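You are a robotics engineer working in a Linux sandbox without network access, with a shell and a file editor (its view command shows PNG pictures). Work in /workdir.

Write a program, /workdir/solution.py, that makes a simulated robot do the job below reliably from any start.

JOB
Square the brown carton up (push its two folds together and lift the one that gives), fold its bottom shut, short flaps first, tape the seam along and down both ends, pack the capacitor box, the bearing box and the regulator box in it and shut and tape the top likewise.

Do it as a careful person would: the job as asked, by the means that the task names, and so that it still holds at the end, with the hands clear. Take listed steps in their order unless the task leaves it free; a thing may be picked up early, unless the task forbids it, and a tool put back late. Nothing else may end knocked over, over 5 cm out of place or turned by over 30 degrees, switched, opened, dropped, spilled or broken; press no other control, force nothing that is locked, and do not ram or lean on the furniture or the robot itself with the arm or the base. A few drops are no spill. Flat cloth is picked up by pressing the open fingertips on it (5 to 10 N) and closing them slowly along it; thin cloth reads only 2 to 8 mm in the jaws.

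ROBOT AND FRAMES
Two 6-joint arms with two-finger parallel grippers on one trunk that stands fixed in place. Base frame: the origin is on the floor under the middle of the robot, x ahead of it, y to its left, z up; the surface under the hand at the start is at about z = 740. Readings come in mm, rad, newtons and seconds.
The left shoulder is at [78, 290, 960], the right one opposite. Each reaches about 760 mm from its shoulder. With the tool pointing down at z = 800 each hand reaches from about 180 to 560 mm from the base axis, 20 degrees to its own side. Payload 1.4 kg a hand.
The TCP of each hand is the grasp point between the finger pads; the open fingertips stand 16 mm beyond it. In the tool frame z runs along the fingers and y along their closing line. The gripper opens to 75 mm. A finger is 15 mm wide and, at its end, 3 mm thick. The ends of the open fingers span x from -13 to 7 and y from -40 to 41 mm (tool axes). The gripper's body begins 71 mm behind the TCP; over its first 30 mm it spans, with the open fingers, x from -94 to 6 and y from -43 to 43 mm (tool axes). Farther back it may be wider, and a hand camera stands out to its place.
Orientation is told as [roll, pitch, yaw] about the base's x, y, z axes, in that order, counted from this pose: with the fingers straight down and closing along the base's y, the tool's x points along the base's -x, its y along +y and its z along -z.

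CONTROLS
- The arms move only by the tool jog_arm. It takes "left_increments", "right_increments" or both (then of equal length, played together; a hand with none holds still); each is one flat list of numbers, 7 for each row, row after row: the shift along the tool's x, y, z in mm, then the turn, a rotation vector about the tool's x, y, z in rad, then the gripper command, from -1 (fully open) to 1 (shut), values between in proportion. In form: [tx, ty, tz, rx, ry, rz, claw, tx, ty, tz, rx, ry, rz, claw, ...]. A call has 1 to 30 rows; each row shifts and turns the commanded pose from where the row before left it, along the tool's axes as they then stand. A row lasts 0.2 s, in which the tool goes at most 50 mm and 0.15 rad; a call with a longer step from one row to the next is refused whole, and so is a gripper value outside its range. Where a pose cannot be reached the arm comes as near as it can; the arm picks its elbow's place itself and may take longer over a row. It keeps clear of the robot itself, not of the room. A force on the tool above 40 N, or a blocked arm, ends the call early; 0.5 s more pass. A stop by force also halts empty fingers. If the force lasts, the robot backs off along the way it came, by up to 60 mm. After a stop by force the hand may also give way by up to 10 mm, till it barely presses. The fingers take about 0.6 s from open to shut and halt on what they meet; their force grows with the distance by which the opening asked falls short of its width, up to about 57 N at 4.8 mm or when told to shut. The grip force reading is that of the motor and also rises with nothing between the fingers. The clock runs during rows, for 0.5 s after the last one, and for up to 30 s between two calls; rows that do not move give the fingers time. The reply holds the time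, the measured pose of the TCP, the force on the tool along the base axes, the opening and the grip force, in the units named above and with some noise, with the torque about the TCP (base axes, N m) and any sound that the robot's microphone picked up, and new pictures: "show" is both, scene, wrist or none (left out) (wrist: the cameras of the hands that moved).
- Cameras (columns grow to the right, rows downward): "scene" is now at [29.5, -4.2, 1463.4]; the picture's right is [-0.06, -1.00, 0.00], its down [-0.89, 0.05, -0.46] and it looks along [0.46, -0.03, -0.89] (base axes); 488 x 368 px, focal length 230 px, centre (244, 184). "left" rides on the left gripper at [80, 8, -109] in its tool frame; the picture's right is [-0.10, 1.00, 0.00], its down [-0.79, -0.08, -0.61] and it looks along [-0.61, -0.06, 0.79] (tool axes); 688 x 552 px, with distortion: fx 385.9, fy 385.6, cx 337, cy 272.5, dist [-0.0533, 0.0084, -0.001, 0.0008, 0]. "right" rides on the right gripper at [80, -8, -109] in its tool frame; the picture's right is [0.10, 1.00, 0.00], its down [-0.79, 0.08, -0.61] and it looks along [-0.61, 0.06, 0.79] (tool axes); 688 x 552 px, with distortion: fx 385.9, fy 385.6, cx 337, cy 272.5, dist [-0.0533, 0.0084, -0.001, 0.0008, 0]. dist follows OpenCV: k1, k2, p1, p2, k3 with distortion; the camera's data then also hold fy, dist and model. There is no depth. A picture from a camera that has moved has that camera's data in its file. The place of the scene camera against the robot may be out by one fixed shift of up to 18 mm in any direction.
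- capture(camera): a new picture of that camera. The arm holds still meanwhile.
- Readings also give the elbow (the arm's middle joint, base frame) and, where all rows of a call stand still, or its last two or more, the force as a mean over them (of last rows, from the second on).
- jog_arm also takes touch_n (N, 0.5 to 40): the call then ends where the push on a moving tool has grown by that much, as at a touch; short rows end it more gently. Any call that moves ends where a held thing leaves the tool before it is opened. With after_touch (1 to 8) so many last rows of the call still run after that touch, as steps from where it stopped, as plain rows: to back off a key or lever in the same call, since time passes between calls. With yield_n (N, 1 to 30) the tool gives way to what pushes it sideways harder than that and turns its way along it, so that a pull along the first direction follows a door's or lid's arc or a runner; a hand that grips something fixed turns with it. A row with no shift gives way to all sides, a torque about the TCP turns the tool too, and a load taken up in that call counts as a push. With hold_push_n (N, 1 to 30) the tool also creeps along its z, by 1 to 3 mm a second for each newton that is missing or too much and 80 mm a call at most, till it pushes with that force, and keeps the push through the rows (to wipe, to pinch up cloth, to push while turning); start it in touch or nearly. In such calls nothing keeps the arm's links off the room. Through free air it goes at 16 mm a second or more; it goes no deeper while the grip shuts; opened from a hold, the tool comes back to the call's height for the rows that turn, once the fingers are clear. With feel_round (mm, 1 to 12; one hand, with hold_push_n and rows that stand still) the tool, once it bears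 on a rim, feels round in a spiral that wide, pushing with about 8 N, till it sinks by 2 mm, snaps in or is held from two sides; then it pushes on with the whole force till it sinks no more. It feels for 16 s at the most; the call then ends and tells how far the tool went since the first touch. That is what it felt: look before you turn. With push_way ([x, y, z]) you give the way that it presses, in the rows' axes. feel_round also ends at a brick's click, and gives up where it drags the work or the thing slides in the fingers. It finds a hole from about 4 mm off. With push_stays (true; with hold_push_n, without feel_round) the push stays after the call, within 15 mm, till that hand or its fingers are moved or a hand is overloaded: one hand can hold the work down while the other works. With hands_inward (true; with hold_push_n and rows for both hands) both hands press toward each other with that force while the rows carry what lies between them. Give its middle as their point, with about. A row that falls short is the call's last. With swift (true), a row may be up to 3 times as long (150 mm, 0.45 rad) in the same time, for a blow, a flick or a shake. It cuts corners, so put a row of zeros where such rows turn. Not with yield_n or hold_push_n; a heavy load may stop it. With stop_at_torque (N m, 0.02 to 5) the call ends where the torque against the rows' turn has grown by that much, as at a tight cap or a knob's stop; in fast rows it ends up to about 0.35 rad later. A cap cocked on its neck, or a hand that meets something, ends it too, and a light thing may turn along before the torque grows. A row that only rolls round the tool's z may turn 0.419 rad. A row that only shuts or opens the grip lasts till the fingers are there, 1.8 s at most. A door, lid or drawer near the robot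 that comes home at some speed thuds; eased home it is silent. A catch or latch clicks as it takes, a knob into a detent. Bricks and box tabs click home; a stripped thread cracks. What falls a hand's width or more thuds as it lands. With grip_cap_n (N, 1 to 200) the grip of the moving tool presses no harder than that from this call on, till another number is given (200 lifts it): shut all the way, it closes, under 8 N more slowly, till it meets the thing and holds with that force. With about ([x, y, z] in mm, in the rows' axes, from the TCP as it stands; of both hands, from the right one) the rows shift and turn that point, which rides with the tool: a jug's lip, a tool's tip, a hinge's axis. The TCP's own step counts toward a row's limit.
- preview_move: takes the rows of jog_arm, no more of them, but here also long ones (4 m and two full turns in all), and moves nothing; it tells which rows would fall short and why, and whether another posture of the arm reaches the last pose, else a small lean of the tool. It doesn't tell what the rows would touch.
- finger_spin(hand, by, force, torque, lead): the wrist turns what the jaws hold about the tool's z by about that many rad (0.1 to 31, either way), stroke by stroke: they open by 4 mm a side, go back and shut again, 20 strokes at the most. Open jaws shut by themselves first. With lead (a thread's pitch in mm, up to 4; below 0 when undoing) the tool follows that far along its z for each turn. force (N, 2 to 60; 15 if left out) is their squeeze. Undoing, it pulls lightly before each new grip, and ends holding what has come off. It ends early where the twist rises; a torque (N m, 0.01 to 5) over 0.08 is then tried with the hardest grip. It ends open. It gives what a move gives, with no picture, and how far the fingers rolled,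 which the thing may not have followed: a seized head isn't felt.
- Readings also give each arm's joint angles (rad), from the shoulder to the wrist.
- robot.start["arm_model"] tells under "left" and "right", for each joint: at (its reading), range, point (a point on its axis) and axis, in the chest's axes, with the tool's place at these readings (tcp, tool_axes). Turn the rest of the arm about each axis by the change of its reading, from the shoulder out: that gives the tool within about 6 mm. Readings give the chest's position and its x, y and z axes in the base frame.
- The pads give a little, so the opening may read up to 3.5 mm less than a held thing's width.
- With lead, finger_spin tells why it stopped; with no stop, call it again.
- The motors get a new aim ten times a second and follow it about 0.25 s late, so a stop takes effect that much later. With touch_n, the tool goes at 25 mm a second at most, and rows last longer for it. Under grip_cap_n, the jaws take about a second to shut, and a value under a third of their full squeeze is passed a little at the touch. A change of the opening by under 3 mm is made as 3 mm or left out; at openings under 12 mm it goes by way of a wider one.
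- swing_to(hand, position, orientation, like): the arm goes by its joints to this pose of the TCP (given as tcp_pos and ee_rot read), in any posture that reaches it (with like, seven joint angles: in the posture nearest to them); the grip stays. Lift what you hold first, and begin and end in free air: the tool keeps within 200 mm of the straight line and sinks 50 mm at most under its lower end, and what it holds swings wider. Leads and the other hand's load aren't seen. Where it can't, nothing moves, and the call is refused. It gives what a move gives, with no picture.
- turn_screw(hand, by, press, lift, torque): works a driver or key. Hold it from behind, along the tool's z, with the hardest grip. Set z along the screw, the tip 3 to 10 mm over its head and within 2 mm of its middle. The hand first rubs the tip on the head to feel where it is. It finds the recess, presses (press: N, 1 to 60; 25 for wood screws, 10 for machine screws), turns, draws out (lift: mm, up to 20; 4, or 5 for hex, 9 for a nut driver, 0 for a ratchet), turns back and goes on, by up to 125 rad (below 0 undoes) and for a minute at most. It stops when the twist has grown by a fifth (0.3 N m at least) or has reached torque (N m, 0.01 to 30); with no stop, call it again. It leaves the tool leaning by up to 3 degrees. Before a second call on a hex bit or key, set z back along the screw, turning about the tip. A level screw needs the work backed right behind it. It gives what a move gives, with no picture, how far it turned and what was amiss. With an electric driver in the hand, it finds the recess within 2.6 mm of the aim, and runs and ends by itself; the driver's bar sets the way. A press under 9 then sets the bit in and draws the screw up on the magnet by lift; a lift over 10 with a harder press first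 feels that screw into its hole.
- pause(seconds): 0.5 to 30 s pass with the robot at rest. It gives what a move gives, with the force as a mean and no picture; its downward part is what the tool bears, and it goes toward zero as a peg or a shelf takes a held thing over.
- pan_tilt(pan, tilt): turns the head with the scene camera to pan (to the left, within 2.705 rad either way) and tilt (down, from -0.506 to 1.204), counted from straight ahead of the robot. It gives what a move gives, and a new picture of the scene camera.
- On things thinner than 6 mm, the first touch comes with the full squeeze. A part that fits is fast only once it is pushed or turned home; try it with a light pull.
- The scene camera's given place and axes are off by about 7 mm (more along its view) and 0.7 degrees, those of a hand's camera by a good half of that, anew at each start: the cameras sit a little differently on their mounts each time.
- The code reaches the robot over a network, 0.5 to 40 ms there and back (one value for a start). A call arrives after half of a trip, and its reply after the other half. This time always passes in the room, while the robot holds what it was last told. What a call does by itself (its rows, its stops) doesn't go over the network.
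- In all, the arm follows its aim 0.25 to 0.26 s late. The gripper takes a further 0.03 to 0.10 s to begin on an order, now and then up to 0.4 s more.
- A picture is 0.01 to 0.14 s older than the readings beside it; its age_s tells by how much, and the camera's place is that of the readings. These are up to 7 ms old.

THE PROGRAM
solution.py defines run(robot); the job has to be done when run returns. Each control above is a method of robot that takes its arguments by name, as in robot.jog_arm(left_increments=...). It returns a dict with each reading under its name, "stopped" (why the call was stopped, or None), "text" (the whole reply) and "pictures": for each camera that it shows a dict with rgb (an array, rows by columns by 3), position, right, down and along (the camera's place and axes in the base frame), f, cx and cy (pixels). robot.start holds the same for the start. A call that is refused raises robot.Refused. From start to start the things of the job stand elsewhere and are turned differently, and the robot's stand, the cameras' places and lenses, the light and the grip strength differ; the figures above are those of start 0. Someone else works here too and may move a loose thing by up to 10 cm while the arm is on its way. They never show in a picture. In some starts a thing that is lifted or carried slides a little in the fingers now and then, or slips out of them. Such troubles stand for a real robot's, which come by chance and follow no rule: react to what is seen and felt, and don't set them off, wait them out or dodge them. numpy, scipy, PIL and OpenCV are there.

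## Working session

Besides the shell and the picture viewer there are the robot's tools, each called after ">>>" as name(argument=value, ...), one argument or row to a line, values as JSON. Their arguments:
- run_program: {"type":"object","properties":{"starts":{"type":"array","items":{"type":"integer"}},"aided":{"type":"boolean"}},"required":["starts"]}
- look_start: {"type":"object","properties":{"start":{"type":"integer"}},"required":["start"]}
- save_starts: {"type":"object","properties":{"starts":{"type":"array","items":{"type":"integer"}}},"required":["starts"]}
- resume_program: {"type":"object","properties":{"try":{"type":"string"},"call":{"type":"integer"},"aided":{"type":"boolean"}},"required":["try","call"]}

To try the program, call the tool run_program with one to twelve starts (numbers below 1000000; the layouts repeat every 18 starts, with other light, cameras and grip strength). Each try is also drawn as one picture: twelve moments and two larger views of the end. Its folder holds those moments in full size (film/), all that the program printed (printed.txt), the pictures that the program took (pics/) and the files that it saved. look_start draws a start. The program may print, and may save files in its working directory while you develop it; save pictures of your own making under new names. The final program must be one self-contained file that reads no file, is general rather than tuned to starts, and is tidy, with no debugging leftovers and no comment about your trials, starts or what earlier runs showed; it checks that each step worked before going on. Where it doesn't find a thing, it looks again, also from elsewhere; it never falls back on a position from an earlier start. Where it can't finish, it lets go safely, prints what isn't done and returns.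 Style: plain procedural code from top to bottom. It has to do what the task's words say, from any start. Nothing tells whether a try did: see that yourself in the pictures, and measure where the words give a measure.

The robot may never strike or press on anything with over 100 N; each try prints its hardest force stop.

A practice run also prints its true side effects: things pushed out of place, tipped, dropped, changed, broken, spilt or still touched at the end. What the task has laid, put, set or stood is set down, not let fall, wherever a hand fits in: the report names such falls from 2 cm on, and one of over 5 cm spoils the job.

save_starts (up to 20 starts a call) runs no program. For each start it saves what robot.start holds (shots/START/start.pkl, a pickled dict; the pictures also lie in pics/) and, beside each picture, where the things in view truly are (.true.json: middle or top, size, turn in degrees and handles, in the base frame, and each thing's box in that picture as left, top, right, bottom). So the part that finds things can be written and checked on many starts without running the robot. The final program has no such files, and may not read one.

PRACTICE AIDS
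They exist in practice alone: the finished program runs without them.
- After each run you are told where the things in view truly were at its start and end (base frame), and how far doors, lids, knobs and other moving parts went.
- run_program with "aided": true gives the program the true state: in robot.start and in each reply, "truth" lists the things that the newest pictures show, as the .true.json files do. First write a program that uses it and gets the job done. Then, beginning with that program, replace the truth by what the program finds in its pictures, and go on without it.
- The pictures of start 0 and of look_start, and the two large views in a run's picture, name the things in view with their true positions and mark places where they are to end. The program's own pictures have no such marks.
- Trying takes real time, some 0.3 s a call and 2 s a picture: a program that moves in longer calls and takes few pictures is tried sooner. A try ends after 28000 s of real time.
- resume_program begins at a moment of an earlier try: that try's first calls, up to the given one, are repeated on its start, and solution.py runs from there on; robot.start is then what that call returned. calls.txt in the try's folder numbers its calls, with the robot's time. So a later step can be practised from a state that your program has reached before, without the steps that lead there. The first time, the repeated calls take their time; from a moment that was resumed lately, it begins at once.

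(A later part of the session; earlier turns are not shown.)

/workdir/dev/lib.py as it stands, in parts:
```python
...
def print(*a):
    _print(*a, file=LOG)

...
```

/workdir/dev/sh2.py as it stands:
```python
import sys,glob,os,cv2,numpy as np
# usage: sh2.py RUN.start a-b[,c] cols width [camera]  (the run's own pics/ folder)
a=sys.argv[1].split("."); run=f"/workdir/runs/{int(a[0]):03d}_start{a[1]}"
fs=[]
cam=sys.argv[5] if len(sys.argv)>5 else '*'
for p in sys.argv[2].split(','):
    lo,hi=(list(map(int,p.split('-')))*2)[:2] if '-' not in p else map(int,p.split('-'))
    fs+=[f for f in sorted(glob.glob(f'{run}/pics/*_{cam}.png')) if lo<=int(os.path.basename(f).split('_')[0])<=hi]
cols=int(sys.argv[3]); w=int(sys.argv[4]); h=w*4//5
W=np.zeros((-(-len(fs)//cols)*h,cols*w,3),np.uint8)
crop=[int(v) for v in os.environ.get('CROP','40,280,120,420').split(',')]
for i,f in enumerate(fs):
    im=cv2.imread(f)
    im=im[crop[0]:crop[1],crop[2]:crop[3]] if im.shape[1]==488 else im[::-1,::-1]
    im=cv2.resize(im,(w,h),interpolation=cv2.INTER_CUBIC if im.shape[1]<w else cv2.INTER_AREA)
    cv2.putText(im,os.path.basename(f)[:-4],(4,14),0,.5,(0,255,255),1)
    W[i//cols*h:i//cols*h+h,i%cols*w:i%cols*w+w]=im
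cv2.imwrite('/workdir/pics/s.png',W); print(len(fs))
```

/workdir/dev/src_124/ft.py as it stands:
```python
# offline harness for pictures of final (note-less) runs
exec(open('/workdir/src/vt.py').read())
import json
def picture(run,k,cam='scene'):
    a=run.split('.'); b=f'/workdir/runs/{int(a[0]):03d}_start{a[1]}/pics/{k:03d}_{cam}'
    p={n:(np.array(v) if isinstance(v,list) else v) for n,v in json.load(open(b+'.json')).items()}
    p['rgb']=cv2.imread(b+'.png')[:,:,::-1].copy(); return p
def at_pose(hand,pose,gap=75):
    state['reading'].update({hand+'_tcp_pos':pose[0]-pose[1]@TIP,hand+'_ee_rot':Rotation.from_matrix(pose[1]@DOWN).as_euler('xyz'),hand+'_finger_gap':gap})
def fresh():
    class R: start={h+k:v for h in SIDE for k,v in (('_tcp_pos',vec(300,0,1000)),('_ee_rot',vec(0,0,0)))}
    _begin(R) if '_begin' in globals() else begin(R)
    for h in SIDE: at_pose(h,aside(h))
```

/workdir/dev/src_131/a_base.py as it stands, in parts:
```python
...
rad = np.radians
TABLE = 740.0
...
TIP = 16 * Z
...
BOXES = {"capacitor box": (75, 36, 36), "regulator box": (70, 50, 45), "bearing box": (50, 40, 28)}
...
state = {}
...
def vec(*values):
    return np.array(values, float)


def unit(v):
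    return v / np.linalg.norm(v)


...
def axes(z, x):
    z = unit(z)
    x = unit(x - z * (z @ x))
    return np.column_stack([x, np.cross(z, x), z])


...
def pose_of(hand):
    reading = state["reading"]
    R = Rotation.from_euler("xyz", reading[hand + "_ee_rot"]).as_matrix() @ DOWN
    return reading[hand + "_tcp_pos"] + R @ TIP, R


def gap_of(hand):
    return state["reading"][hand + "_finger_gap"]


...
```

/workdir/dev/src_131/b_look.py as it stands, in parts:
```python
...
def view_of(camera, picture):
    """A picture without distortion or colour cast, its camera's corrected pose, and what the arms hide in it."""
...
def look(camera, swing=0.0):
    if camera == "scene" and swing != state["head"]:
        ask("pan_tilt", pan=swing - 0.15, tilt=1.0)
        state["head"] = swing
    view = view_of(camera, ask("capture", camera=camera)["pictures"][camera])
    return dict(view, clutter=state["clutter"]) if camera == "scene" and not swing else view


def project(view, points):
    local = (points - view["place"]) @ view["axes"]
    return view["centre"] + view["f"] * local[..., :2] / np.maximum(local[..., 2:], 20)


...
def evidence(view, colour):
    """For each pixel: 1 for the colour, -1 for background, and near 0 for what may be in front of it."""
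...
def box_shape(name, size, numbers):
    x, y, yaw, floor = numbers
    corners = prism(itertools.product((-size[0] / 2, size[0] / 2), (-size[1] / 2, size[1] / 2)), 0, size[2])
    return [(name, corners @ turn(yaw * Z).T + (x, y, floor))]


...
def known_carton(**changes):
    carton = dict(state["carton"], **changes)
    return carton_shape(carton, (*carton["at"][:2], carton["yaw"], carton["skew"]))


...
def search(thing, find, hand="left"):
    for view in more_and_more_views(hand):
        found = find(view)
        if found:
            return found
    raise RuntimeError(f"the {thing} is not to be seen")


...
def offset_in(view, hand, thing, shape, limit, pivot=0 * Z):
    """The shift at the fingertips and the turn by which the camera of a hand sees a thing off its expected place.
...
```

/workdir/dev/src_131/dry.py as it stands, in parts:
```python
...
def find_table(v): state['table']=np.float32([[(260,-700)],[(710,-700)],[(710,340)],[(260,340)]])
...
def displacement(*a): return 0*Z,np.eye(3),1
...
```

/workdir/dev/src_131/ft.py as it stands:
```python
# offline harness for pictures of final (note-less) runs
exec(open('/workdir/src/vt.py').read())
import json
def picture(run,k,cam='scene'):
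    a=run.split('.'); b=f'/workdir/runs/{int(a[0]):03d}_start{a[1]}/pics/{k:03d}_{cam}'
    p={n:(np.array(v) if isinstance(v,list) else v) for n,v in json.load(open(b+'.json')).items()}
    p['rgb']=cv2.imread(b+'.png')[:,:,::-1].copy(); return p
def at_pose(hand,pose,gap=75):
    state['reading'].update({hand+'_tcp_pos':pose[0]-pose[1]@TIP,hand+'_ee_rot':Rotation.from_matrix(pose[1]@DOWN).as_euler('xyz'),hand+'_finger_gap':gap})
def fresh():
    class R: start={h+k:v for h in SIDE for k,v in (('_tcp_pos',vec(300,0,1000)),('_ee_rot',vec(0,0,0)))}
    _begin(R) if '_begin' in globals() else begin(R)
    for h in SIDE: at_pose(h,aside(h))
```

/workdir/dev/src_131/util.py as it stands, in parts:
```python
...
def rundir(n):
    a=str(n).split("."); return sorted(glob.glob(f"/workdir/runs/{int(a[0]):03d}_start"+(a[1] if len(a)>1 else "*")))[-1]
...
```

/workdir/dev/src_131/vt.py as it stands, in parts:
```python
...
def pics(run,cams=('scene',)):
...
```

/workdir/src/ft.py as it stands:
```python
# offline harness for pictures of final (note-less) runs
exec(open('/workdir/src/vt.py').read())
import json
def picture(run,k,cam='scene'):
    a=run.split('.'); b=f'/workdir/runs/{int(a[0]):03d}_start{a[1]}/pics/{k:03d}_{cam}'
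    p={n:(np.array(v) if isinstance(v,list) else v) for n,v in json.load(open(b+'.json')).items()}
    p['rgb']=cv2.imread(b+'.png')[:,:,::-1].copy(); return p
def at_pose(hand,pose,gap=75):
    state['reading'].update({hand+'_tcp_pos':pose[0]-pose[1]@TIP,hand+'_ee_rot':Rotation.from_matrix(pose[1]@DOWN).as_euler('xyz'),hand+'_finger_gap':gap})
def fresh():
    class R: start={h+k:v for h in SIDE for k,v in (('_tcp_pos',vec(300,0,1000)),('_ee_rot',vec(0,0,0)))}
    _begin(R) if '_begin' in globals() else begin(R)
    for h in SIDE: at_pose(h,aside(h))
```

View /workdir/pics/s.png

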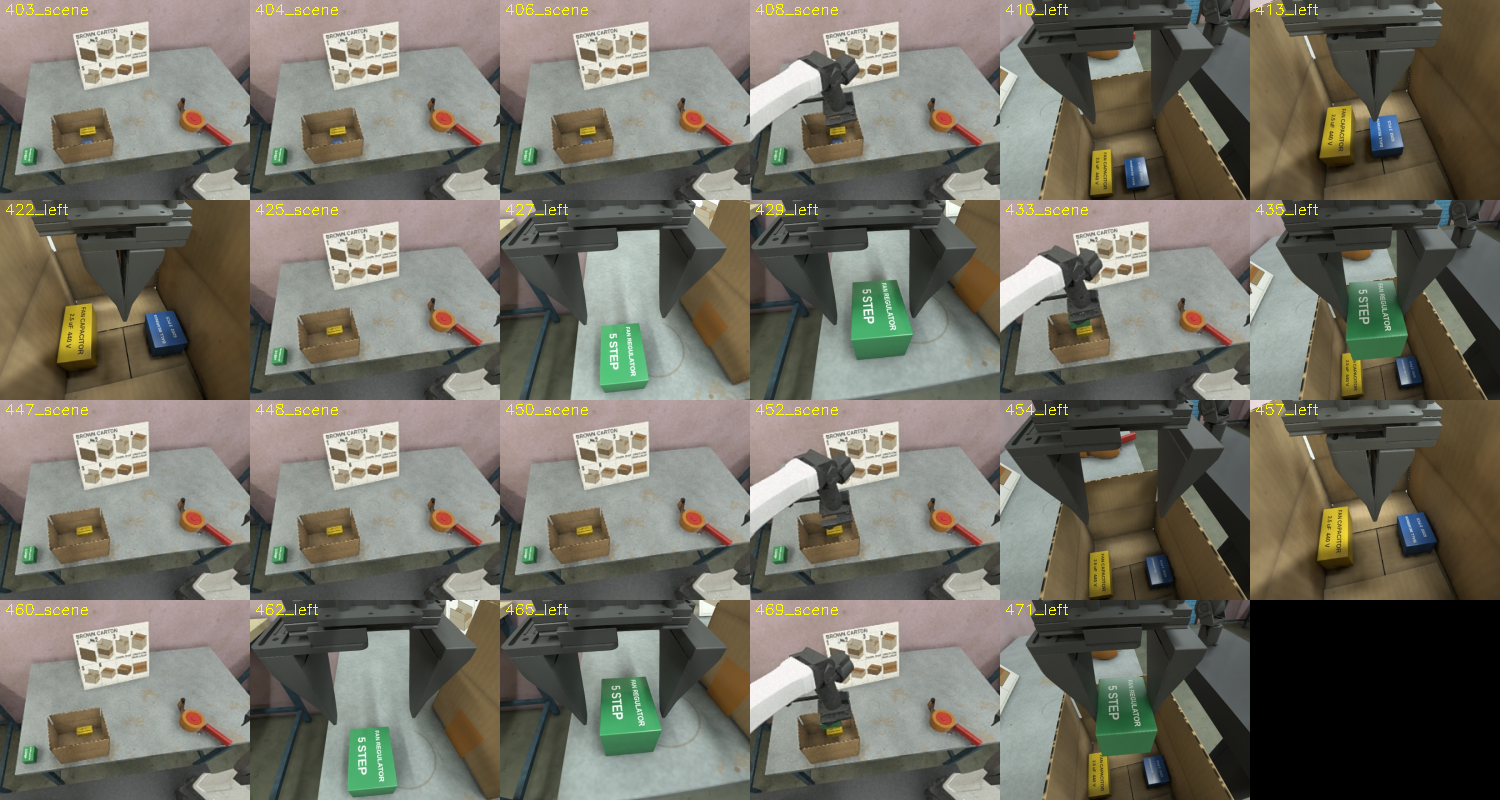

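```bash
cd /workdir; grep -h "offset carton left" runs/12[46]_*/log.txt | awk '{print $NF}' | sort -n | head -30 | tr '\n' ' '; cat > /tmp/t.py <<'E'
exec(open('/workdir/src/ft.py').read())
import sys
def hand_from(p):
    Rc=np.column_stack([p['right'],p['down'],p['along']])
    C=np.column_stack([unit(vec(-.1,1,0)),unit(vec(-.79,-.08,-.61)),unit(vec(-.61,-.06,.79))])
    U,_,V=np.linalg.svd(Rc@C.T); R=U@V
    return p['position']-R@vec(80,8,-109)+R@TIP,R
run='132.914768'
fresh()
p=picture(run,10,'left'); at_pose('left',hand_from(p),0)
find_table(view_of('scene',picture(run,9)))
view_of('left',p)
state['carton'].update(stance='upright',floor=True,skew=rad(87.4),at=vec(361,43,TABLE),yaw=rad(-87))
ims=[]
for k in (454,435,471,506):
    p=picture(run,k,'left'); at_pose('left',hand_from(p),75 if k==454 else 50)
    v=view_of('left',p); piv=250*Z
    s,t,sh=displacement(v,known_carton(),pose_of('left')[0]+piv)
    print(k,(s+piv-t@piv).round(),sh)
    ims.append(np.vstack([(v['rgb'][:,:,::-1]*200).clip(0,255),np.dstack([128+127*evidence(v,'card')]*3)]))
    print(v['hsv'][200,150],v['hsv'][100,550],v['hsv'][50,50])
cv2.imwrite('/workdir/pics/s.png',cv2.resize(np.hstack(ims),None,fx=.45,fy=.45))
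E
cd src; python3 /tmp/t.py
```

```text
-274.] -272.] -271.] -269.] -268.] -266.] -265.] -265.] -263.] -262.] -262.] -262.] -262.] -261.] -261.] -260.] -260.] -260.] -259.] -259.] -259.] -258.] -257.] -255.] -255.] -255.] -255.] -252.] -252.] -252.] 454 [ 3. 15.  1.] 0.7775616749778774
[31.1  0.5  0.5] [31.5  0.4  0.6] [30.3  0.5  0.5]
435 [-1. 44.  4.] 0.45224856108712486
[32.4  0.4  0.6] [315.4   0.    0.9] [43.8  0.2  0.1]
471 [ 1. 43.  4.] 0.46813657844408696
[49.2  0.1  0.7] [32.8  0.4  0.9] [41.5  0.2  0.1]
506 [ 0. 44.  4.] 0.46692534641632666
[33.3  0.4  0.3] [333.8   0.    0.8] [31.8  0.3  0.9][ WARN:0@1.730] global loadsave.cpp:1063 imwrite_ Unsupported depth image for selected encoder is fallbacked to CV_8U.
```

View /workdir/pics/s.png

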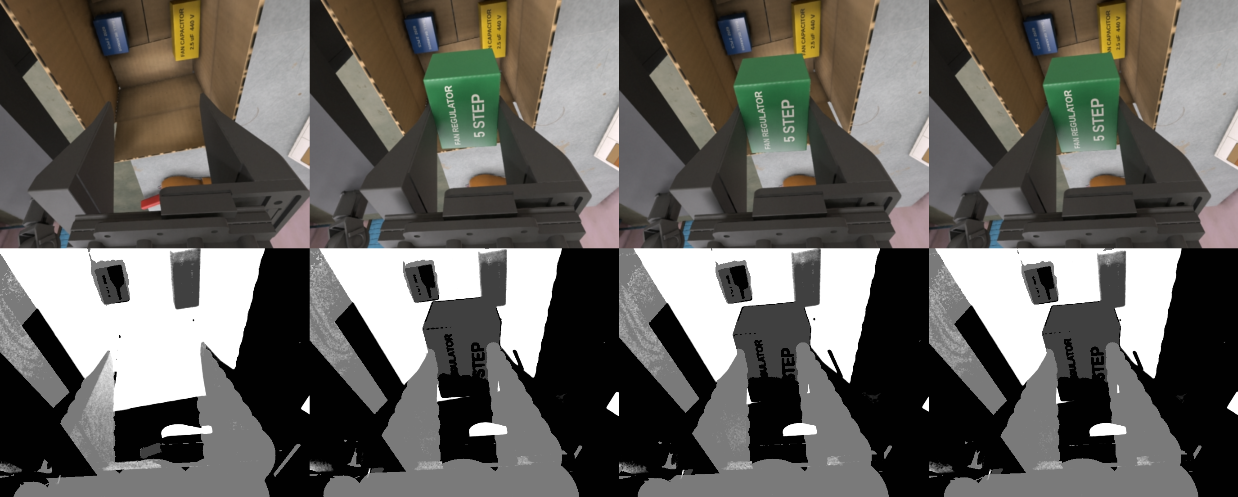

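```bash
cd /workdir; python3 - <<'E'
import glob,re,collections,numpy as np
D=collections.defaultdict(list)
for f in glob.glob('runs/*/log.txt'):
    n=int(f.split('/')[1].split('_')[0])
    if n<108: continue
    step='';held=False
    for l in open(f):
        m=re.search(r'== (.*?) t=',l)
        if m: step=m[1]; held=False
        if ' held ' in l: held=True
        if '!!' in l: held=False
        m=re.search(r'offset carton left \[(.*?)\]',l)
        if m and step.startswith('pack'): D[step,held].append([float(x) for x in m[1].split()])
for k,v in D.items():
    v=np.array(v); print(k,len(v),v.mean(0).round(1),v.std(0).round(1),v[:,1].min(),v[:,1].max())
E
grep -A45 "== pack the capa" runs/124_start139/log.txt | grep -v " v " | cut -c1-190; grep -h "== fold the short flaps of the top" runs/124_*/log.txt | cut -c55-200
```

```text
('pack the capacitor box', True) 37 [-0.9 -2.4 -0.2] [3.7 7.1 4.4] -14.0 15.0
('pack the bearing box', False) 41 [-0.8 -2.  -0.1] [3.7 7.2 4.1] -14.0 17.0
('pack the bearing box', True) 37 [-0.9 -1.9  0.4] [3.6 7.3 4.3] -13.0 16.0
('pack the regulator box', False) 38 [-1.  -2.3  0.3] [3.7 7.9 4.2] -14.0 18.0
('pack the regulator box', True) 38 [-1.  -1.6  0.4] [3.9 8.8 4.3] -14.0 31.0
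  273 == pack the capacitor box t=426 real=439 | w=88  [361. -24. 792.] yaw -87
  283 again [-3. -1.  0.] | w=88  [361. -24. 792.] yaw -87
  284 held capacitor box [0. 1. 0.]
  289 offset carton left [ 1. -7.  4.] [-2. -0.  1.] 0.7 [362. -24.]
  292 down [ 2.3 -4.2 10.8] | w=88  [362. -24. 792.] yaw -87 cap [  2. -21. -18.] -2/13
  297 == pack the bearing box t=454 real=468 | w=88  [361. -24. 792.] yaw -87 cap [  4. -28. -18.] -3/3
  305 offset carton left [ 2. -8.  4.] [-2. -0.  1.] 0.84 [362. -24.]
  308 room [75. -2.] [9.] | w=88  [362. -24. 792.] yaw -87 cap [  4. -28. -18.] -3/3
  311 down [ 4.  -6.2 12. ] | w=88  [362. -24. 792.] yaw -87 cap [  4. -28. -18.] -3/3
  314 spread | w=88  [366. -26. 792.] yaw -86 cap [  1. -28. -52.] -2/3
  317 room [75. 39.] [7.] | w=88  [366. -26. 792.] yaw -86 cap [  1. -28. -52.] -2/3
  325 again [-4.  0.  0.] | w=88  [366. -26. 792.] yaw -86 cap [  1. -28. -52.] -2/3
  326 held bearing box [0. 0. 0.]
  331 offset carton left [ 2. -8.  4.] [-2. -0.  1.] 0.64 [366. -26.]
  335 down [ 3.5 -5.7 14.8] | w=88  [366. -26. 792.] yaw -86 cap [  1. -28. -52.] -2/3 bea [  3. -20.  13.] -0/4
  340 == pack the regulator box t=506 real=514 | w=88  [366. -26. 792.] yaw -86 cap [  1. -28. -51.] -2/3 bea [  4. -34.  13.] 1/0
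  348 offset carton left [ 1. -8.  4.] [-2. -0.  1.] 0.8 [366. -26.]
  351 room [-6. 35.] [7. 9.] | w=88  [366. -26. 792.] yaw -86 cap [  1. -28. -51.] -2/3 bea [  4. -34.  13.] 1/0
  354 down [ 4.4 -7.2  6.9] | w=88 tr=-2 [366. -26. 792.] yaw -86 cap [  1. -28. -51.] -2/3 bea [  4. -34.  13.] 1/0
  357 spread | w=88  [369. -26. 792.] yaw -87 cap [  1. -28. -58.] -0/3 bea [  2. -34.  50.] -0/0
  360 room [30. 43.] [5. 4.] | w=88  [369. -26. 792.] yaw -87 cap [  1. -28. -58.] -0/3 bea [  2. -34.  51.] 1/0
  368 again [-3. -0.  0.] | w=88  [369. -26. 792.] yaw -87 cap [  1. -28. -58.] -0/3
  369 held regulator box [0. 1. 1.]
  374 offset carton left [ 1. -8.  5.] [-2. -0.  1.] 0.47 [369. -26.]
  378 down [ 0.9 -1.1  8.4] | w=88  [369. -26. 792.] yaw -87 cap [  1. -28. -58.] -0/3 reg [  6. -18.  -4.] -0/13 bea [  2. -34.  51.] 1/0
  383 == fold the short flaps of the top t=558 real=551 | w=88  [368. -26. 792.] yaw -87 cap [  1. -28. -58.] -0/3 reg [  7. -24.  -3.] -1/3 bea [  2. -34.  51.] 1/0
  392 offset carton right [ 3.  9. -3.] [-1. -2.  0.] 0.68 [363. -21.]
  406 folded right 176 5 | w=88 tb=-3 tr=172 [362. -22. 792.] yaw -92 cap [ -0. -28. -57.] -0/3 reg [  6. -24.  -3.] -1/3 bea [  1. -34.  51.] 1/0
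  421 offset carton left [ 4. -3. -0.] [-1. -2.  1.] 0.7 [361. -18.]
  435 folded left 170 5 | w=88 tb=-3 tl=172 tr=95 [360. -18. 792.] yaw -91 cap [  1. -28. -57.] -0/3 reg [  7. -24.  -4.] -1/3
  441 == take the tape gun for the top t=631 real=640 | w=88 tl=95 [360. -18. 793.] yaw -91
  444 offset tape gun right [ 4.  0. -9.] [-3. -3.  0.] 0.69 [360. -18.]
  447 gun held [-6. -1. -5.]
  449 == fold the far long flap of the top t=647 real=653 | w=88 tl=95 [360. -18. 793.] yaw -91 cap [  1. -28. -57.] -0/3 reg [  7. -25.  -4.] -1/3
  456 rolled [-0.8 -0.5 -0.1] | w=88 tf=83 tl=95 tr=95 [ 421. -190.  792.] yaw -85 cap [  1. -29. -55.] 1/3 reg [  6. -24.  -3.] -2/3
  460 == fold the near long flap of the top t=673 real=693 | w=88 tf=45 tl=95 tr=95 [ 421. -192.  792.] yaw -85 cap [  1. -29. -56.] 2/3 reg [  7. -24.  -2.] -1/3
  467 rolled [ 1.   1.9 -0.8] | w=88 tb=81 tf=45 tl=95 tr=95 [ 423. -253.  792.] yaw -54 cap [  0. -29. -55.] 1/3 reg [  7. -24.  -3.] -2/3
  471 == tape the top t=696 real=730 | w=88 tb=43 tf=45 tl=95 tr=95 [ 426. -255.  792.] yaw -53
  475 shade 0.38050297 | w=88 tb=43 tf=45 tl=95 tr=95 [ 426. -255.  792.] yaw -53
  475 offset carton left [-7.  4. 12.] [-4.  1.  1.] 0.89 [ 426. -255.]
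  483 pressed [-6.2 -3.3 -1.6] | w=88 tb=90 tf=90 tl=95 tr=95 [ 426. -255.  792.] yaw -53
  485 shade 0.0 | w=88 tb=90 tf=90 tl=95 tr=95 [ 426. -255.  792.] yaw -53
  485 shade 0.0 | w=88 tb=90 tf=90 tl=95 tr=95 [ 426. -255.  792.] yaw -53
6 | w=87  [359.  -8. 792.] yaw -87 cap [ -4. -28. -57.] -0/3 reg [ -1. -26.   1.] 3/0 bea [ -6. -35.  53.] 3/0
5 | w=87  [371.  -9. 792.] yaw -94 cap [ -1. -28. -57.] 0/3 reg [  1. -26.  -0.] 0/0 bea [ -3. -34.  54.] 1/0
6 | w=87  [346.  -0. 792.] yaw -85 cap [  2. -28. -54.] 4/3 reg [  2. -24.   6.] -3/3 bea [  6. -35.  55.] 0/0
7 | w=87  [336. -32. 792.] yaw -85 cap [ 18. -28. -56.] 0/4 reg [ 12. -24.  -8.] 0/3 bea [ 13. -34.  50.] -90/0
9 | w=87  [357. -25. 793.] yaw -83 cap [  7. -28. -56.] -2/3 reg [  2. -25.  -2.] -4/3 bea [  4. -35.  51.] -3/0
8 | w=87  [362.  -3. 792.] yaw -91 cap [ -2. -27. -57.] -0/0 reg [  0. -26.   2.] 1/0 bea [ -7. -34.  54.] 1/0
7 | w=87  [358. -16. 792.] yaw -92 cap [  6. -28. -57.] -0/3 reg [  4. -24.  -3.] -3/3 bea [  2. -34.  50.] -1/0
1 | w=88  [368. -26. 792.] yaw -87 cap [  1. -28. -58.] -0/3 reg [  7. -24.  -3.] -1/3 bea [  2. -34.  51.] 1/0
0 | w=87  [371. -23. 792.] yaw -84 cap [ -4. -28. -57.] 0/3 reg [ -3. -24.  -3.] -3/3 bea [  2. -34.  52.] -2/0
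9 | w=87  [368. -16. 792.] yaw -90 cap [ -1. -28. -57.] -0/3 reg [ -3. -24.   1.] -3/3 bea [ -2. -34.  53.] -2/0
7 | w=87  [352.   9. 792.] yaw -85 cap [ 10. -28. -56.] -1/3 reg [  5. -24.  -1.] -3/3 bea [ 10. -34.  53.] -2/0
9 | w=87 bl=93 [362. -10. 792.] yaw -83 cap [  0. -28. -57.] 0/3 reg [ -1. -26.   1.] 2/0 bea [ -3. -35.  52.] 3/0
```

```bash
cd /workdir/src; ./sub b_look.py <<'E'
def carton_offset(hand, pivot=0 * Z):
    return offset_in(look(hand), hand, "carton", known_carton(), 35, pivot)
===>
def carton_offset(hand, pivot=0 * Z):
    """The carton's offset as a hand sees it. A box in the fingers speaks neither for nor against card behind it."""
    view = look(hand)
    if "box in hand" in state:
        (name, size, grasp, Q), (tip, R) = state["box in hand"], pose_of("left")
        (_, corners), = box_shape(name, size, (0, 0, 0, 0))
        outline = project(view, tip + (corners - grasp) @ Q @ R.T)
        cv2.fillConvexPoly(evidence(view, "card"), cv2.convexHull(outline.astype(np.int32)), 0.05)
    return offset_in(view, hand, "carton", known_carton(), 35, pivot)
E
cat > /tmp/t2.py <<'E'
exec(open('/tmp/t.py').read().split("ims=[]")[0])
ims=[]
for k in (435,471,506,541):
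    p=picture(run,k,'left'); at_pose('left',hand_from(p),50)
    state['holding']={'left'}
    state['box in hand']=('regulator box',BOXES['regulator box'],vec(-5,0,29),axes(-Z,X))
    v=view_of('left',p); look=lambda h:v
    print(k,carton_offset('left',250*Z)[0].round())
    ims.append(np.dstack([128+127*evidence(v,'card')]*3).astype(np.uint8))
cv2.imwrite('/workdir/pics/s.png',cv2.resize(np.hstack(ims),None,fx=.45,fy=.45))
E
python3 /tmp/t2.py; cat vt.py
```

```text
  0 offset carton left [ 2. 19.  1.] [ 4. -0.  1.] 0.51
435 [ 2. 19.  1.]
  0 offset carton left [ 3. 22.  1.] [ 5. -1.  2.] 0.51
471 [ 3. 22.  1.]
  0 offset carton left [ 2. 22.  1.] [ 5. -0.  1.] 0.52
506 [ 2. 22.  1.]
  0 offset carton left [ 2. 23.  2.] [ 5. -1.  2.] 0.52
541 [ 2. 23.  2.]
import os; 
exec(open('/workdir/src/util.py').read()); DEV['quiet']=1
def pics(run,cams=('scene',)):
    W={}
    for k,kind,extra in states(run):
        if kind in('capture','pan_tilt'):
            for c,p in extra.items():
                if c in cams:
                    p=dict(p,rgb=cv2.imread(f'{rundir(run)}/c{k:04d}_{c}.png')[:,:,::-1].copy())
                    if int(str(run).split('.')[0])<73:
                        state['white']=W; state['mounts']=MOUNTS; state['handled']=set()
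                        if 't' not in W:
                            state['bare table']=vec(*itertools.product(range(280, 570, 10), range(-620, 330, 10), [TABLE]))
                            if c=='scene': find_table(view_of(c,p)); W['t']=state['table']
                        state['table']=W.get('t')
                    if 'carton' in state:
                        state['carton'].setdefault('floor',state['carton'].get('taped',False))
                        if state['carton']['stance']=='flat': state['carton']['stance']='lying'
                    yield k,c,p
MOUNTS={}
tiles=[]
def tile(view,shape,text='',size=320,pad=.15,colour=None):
    im=(cv2.cvtColor(view['hsv'],cv2.COLOR_HSV2BGR)*140).clip(0,255).astype(np.uint8)
    if colour: im=cv2.cvtColor((evidence(view,colour)*127+128).astype(np.uint8),cv2.COLOR_GRAY2BGR)
    P=[project(view,c) for _,c in shape]; A=np.vstack(P).clip(0,im.shape[1::-1]); m=(A.min(0)+A.max(0))/2; r=np.ptp(A,axis=0).max()*(.5+pad)+1; s=size/2/r
    im=cv2.warpAffine(im,np.array([[s,0,size/2-s*m[0]],[0,s,size/2-s*m[1]]]),(size,size),flags=cv2.INTER_CUBIC)
    for p in P: cv2.polylines(im,[cv2.convexHull((((p-m)*s+size/2)*16).clip(-1e6,1e6).astype(np.int32))],True,(0,255,0),1,cv2.LINE_AA,4)
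    cv2.putText(im,text,(3,13),0,.45,(255,255,0),1); tiles.append(im)
def sheet(cols=5):
    T=tiles+[tiles[0]*0]*(-len(tiles)%cols); cv2.imwrite('/workdir/pics/s.png',np.vstack([np.hstack(T[i:i+cols]) for i in range(0,len(T),cols)]))
def mount_from_truth(run):
    MOUNTS.clear(); k,c,p=next(pics(run)); v=view_of(c,p); P=[];Q=[]
    for n in BOXES: t=DEV['all'][n]; P.append(vec(*t['centre'][:2],TABLE)); Q.append(project(v,box_in(v,n)[0]))
    t=DEV['all'].get('red tape gun')
    if t and gun_in(v): P.append(vec(*t['centre'])); Q.append(project(v,gun_in(v)[0]))
    sp=vec([9],[.008])
    def mis(u):
        s,t=sp*u.reshape(2,3); return np.r_[(project(dict(v,place=v['place']+v['axes']@s,axes=v['axes']@turn(t)),vec(*P))-Q).ravel(),u]
    MOUNTS['scene']=sp*least_squares(mis,np.zeros(6)).x.reshape(2,3)
```

View /workdir/pics/s.png

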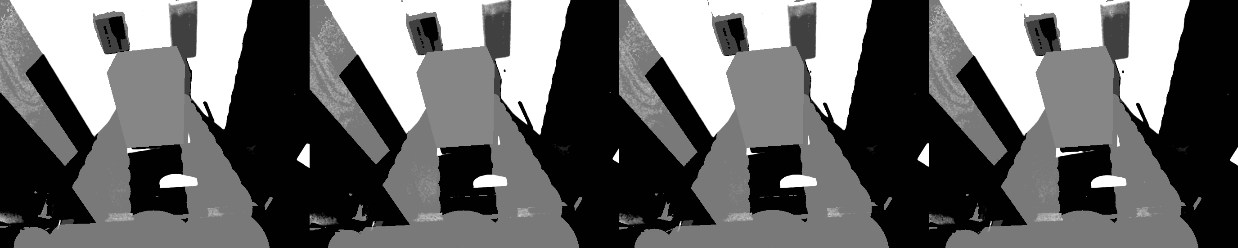

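```bash
cd /workdir/src; ./sub b_look.py <<'E'
box_shape(name, size, (0, 0, 0, 0))
===>
box_shape(name, np.add(size, 5), (0, 0, 0, -2))
E
python3 /tmp/t2.py | grep -v offset; cat > /tmp/t3.py <<'E'
exec(open('/workdir/src/vt.py').read())
import sys,glob
note=lambda *a:None
for run in sys.argv[1:]:
    ks={int(l.split()[0]):re.search(r'\[(.*?)\]',l)[1].split() for l in open(rundir(run)+'/log.txt') if 'offset carton left' in l}
    out=[]
    for k,c,p in pics(run,('left',)):
        if k in ks and DEV['step'].startswith('pack'):
            held=gap_of('left')<60 and 'left' in state['holding']
            if held and 'box in hand' not in state: out.append('?'); continue
            if not held: state.pop('box in hand',None)
            v=view_of('left',p); look=lambda h:v
            s=carton_offset('left',250*Z)[0]
            out.append('%s%d,%d(%s%s)'%('B' if held else '',round(s[0]),round(s[1]),*ks[k][:2]))
    print(run,*out)
E
ls -d ../runs/124_* ../runs/11[5-8]_* | sed 's/.*runs.//; s/_start/./' | xargs -P 4 -n 4 python3 /tmp/t3.py 2>&1 | awk 'NF>1' | cut -c1-150 | head -40
```

```text
435 [ 2. 17.  1.]
471 [ 3. 18.  1.]
506 [ 3. 16.  1.]
541 [ 3. 17.  1.]
118.112 B6,-3(5.-3.) 5,-3(5.-3.) 6,-4(6.-4.) B5,-4(5.-4.) 5,-4(5.-4.) B6,-3(6.-3.)
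118.121 B4,-10(4.-10.) 3,-11(3.-11.) B4,-11(4.-11.) 4,-11(4.-11.) B3,-11(3.-11.)
118.122 B3,-3(3.-3.) 3,-4(3.-4.) 2,-4(2.-4.) B2,-4(2.-4.) 2,-5(2.-5.) B3,-4(3.-4.)
118.123 B-1,-6(-1.-7.) -1,-7(-1.-7.) B-1,-6(-1.-6.) -1,-8(-1.-8.) B-1,-8(-1.-8.)
124.117 B3,-2(2.-2.) 2,-2(2.-2.) B1,-2(1.-2.) 2,-3(2.-3.) B3,-2(3.-2.)
118.113 B0,-2(0.-2.) 0,-2(0.-2.) B0,-2(0.-2.) 0,-3(-0.-3.) B1,-1(1.-1.)
118.114 B2,-3(2.-3.) 3,-3(3.-3.) B3,-3(3.-3.) 2,-4(2.-4.) B3,-4(2.-4.)
118.115 B1,-6(1.-6.) 1,-6(1.-6.) B1,-6(1.-6.) 2,-6(2.-6.) B3,-6(3.-6.)
118.116 B-4,14(-4.15.) -4,17(-4.17.) B-5,16(-5.16.) -4,18(-4.18.) B-4,18(-6.31.)
118.117 B2,-2(2.-3.) 2,-2(2.-2.) B2,-2(2.-2.) 3,-2(3.-2.) B2,-3(2.-3.)
118.118 B-5,-4(-5.-4.) -5,-4(-5.-4.) B-3,-3(-3.-3.) -4,-3(-4.-3.) B-6,-5(-6.-5.)
118.119 B-6,-13(-6.-13.) -5,-13(-5.-13.) B-4,-11(-4.-11.) -4,-12(-4.-12.) B-6,-13(-6.-13.)
118.120 B-5,3(-5.2.) -4,5(-4.5.) B-4,4(-4.4.) -5,5(-5.5.) B-5,5(-5.5.)
124.119 B-4,-12(-4.-12.) -4,-12(-4.-12.) B-4,-12(-4.-12.) -5,-13(-5.-13.) B-3,-14(-3.-14.)
124.124 B-9,10(-9.10.) -9,9(-9.9.) B-10,10(-10.10.) -10,10(-10.10.) B-10,10(-10.10.)
124.127 B0,-4(-1.-4.) -3,2(-3.2.) B-1,3(-1.3.) -3,4(-3.4.) B-3,3(-3.3.)
124.136 B-2,-6(-2.-6.) -1,-5(-1.-5.) B0,-4(0.-4.) -1,-5(-1.-5.) B-2,-6(-2.-6.)
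124.141 B-2,-12(-3.-11.) -1,-12(-1.-12.) B-1,-11(-1.-11.) -2,-11(-2.-11.) B-1,-12(-1.-12.)
124.142 B-5,11(-5.12.) -5,15(-5.15.) B-5,14(-5.14.) -5,15(-5.15.) B-5,15(-5.15.)
124.143 B-4,-7(-4.-7.) -4,-6(-4.-6.) B-4,-7(-4.-7.) -3,-6(-3.-6.) B-2,-5(-2.-5.)
124.137 B-5,-14(-5.-14.) -5,-14(-5.-14.) B-5,-13(-5.-13.) -5,-14(-5.-14.) B-4,-11(-4.-11.)
124.138 B2,4(2.5.) 2,4(2.4.) B3,5(3.5.) 2,6(2.6.) B2,5(2.5.)
124.139 B1,-7(1.-7.) 2,-8(2.-8.) B2,-8(2.-8.) 1,-8(1.-8.) B2,-8(1.-8.)
124.140 B2,-11(2.-10.) 2,-12(2.-12.) B1,-12(1.-12.) 3,-11(3.-11.) 2,-12(2.-12.) B2,-12(2.-12.)
```

```bash
cd /workdir; for n in 10 11 12; do grep -h "== pack the capa" runs/$n?_*/log.txt; done | grep -o "\[[^]]*\] yaw [-0-9]*" | tr -d '[]' | awk '{print int($1-365), int($2+20), $5}' | sort -k2 -n | tr '\n' ';'; echo; for n in 10 11 12; do grep -h "== fold the short flaps of the bottom" runs/$n?_*/log.txt; done | grep -o "\[[^]]*\] yaw [-0-9]*" | tr -d '[]' | awk '{print int(sqrt(($1-365)^2+($2+130)^2))}' | sort -n | tail -8 | tr '\n' ' '; python3 dev/sh2.py 132.914768 320-362 6 250 scene
```

```text
-6 -14 -86;5 -13 -81;-3 -10 -83;4 -9 -82;-2 -7 -84;-2 -6 -89;-4 -5 -90;-5 -5 -79;-4 -4 -87;7 -4 -85;5 -3 -85;-2 -2 -85;-3 -2 -89;-6 -2 -81;-4 -1 -81;-9 -1 -83;0 -1 -86;-3 0 -90;-6 0 -82;-6 0 -91;-8 0 -82;-2 1 -86;-6 1 -89;6 1 -88;-2 2 -82;-4 2 -88;-9 2 -80;-6 3 -90;-12 4 -88;-5 4 -82;-7 4 -86;1 4 -80;-1 5 -92;-10 5 -92;-4 5 -90;-1 6 -90;-12 6 -87;-5 6 -81;-6 6 -90;0 6 -81;-1 7 -84;-2 7 -84;-5 7 -86;-6 10 -90;-8 10 -87;-9 10 -83;-11 11 -87;-11 11 -87;-8 11 -92;-9 11 -86;-9 11 -87;-11 12 -89;-14 12 -86;-8 12 -85;-7 13 -80;-10 14 -88;
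10 11 12 13 15 15 17 21 11
```

View /workdir/pics/s.png

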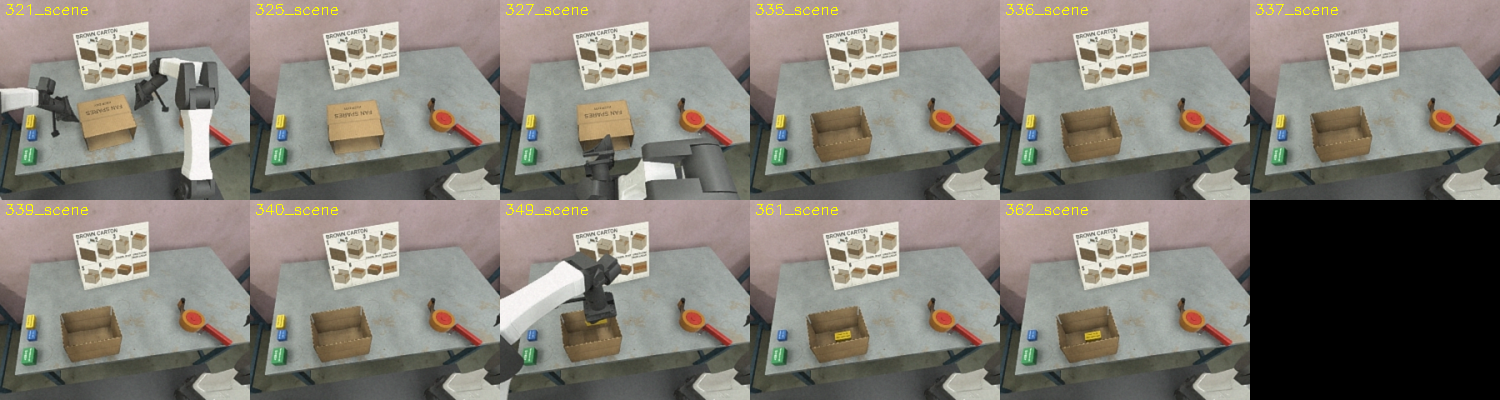

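```bash
cd /workdir; python3 dev/sh2.py 132.914768 280-319 6 250 scene; cat > /tmp/t4.py <<'E'
exec(open('/tmp/t.py').read().split("ims=[]")[0])
note=lambda *a:None
for k in (335,361,383,403,425,447,460,483,518,553,588,623,658):
    state['carton'].update(at=vec(361,0,TABLE))
    c=(_carton_in if '_carton_in' in globals() else carton_in)(view_of('scene',picture(run,k))); print(k,c['at'][:2].round(),end='; ')
E
cd src; python3 /tmp/t4.py 2>&1 | tail -3
```

```text
13
335 [373.  -8.]; 361 [373.   7.]; 383 [374.  19.]; 403 [370.  29.]; 425 [373.  43.]; 447 [373.  43.]; 460 [373.  44.]; 483 [373.  43.]; 518 [373.  43.]; 553 [373.  44.]; 588 [373.  44.]; 623 [374.  43.]; 658 [373.  44.]; 
```

View /workdir/pics/s.png

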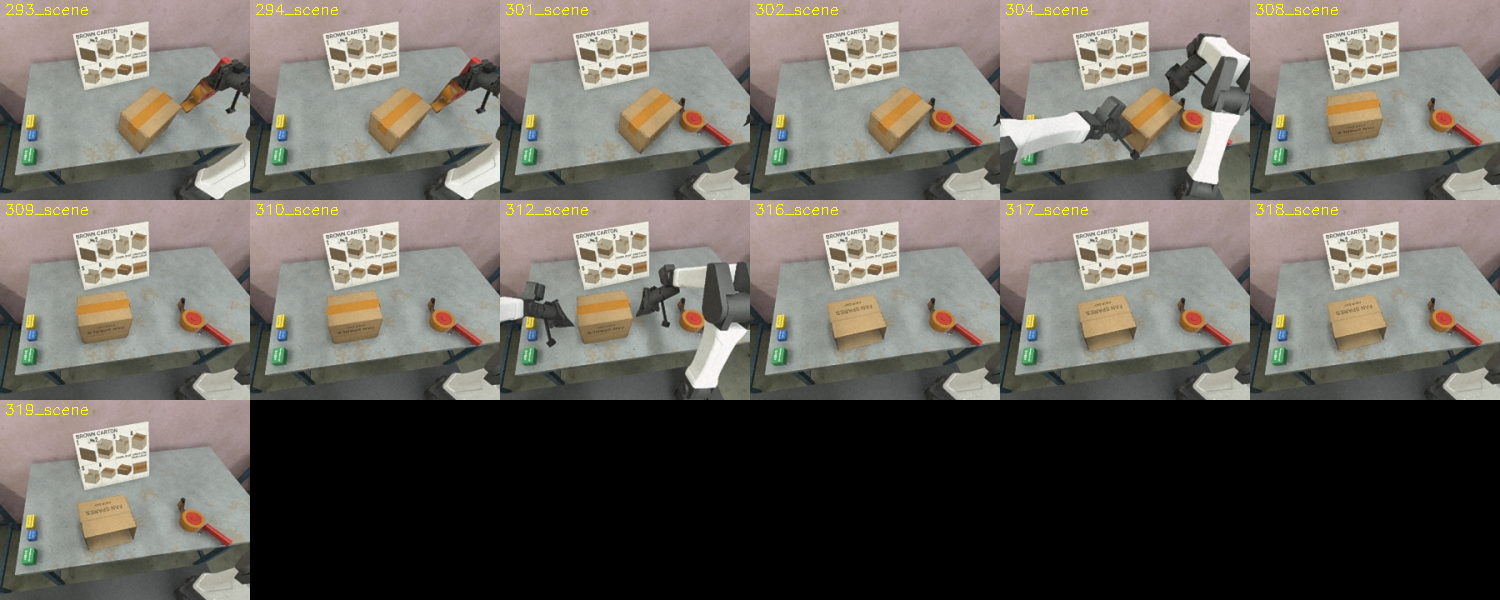

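```bash
cd /workdir/src; ./mkfinal; awk 'length>120' ../solution.py; cp -r /workdir/src /workdir/dev/src_133; cp ../solution.py ../dev/final_133.py; cd ..; for s in 220007 483915; do ls runs/132_start$s/pics | grep png | sed 's/.*_//; s/\(.\).*/\1/' | tr -d '\n'; echo; done; ls runs/132_start172/pics | grep png | sed 's/.*_//; s/\(.\).*/\1/' | tr -d '\n'
```

```text
 1785 11003 83514 ../solution.py
lrsssssslrssssllllllssssssssssrrssssrrsssslssrsrssssssssssrslslsslslssssssssssssssssssssllsllsssslllsllsllsssslllsllsllsssrsssslssrssssssssssrslslssssssssssrslslssssssssssrslslsssssssssrs
lrsssssslrssssllllllssssssssssrrsssslssrsrsssssslslssssssssssssssssssssllsllsssslllsllsllsssslllsllsllsssrsssslsssslsssslsssslsssslsssslsssslsssslsssslsssslsssslsssslssrsssssslslsssssssssrs
lrsssssslrssssllllllssssssssssrrsssslssrsrsssssslslssssssssssssssssssssllsllsssslllsllsllsssslllsllsllsssrsssslssrsssssslslsssssssssrs
```

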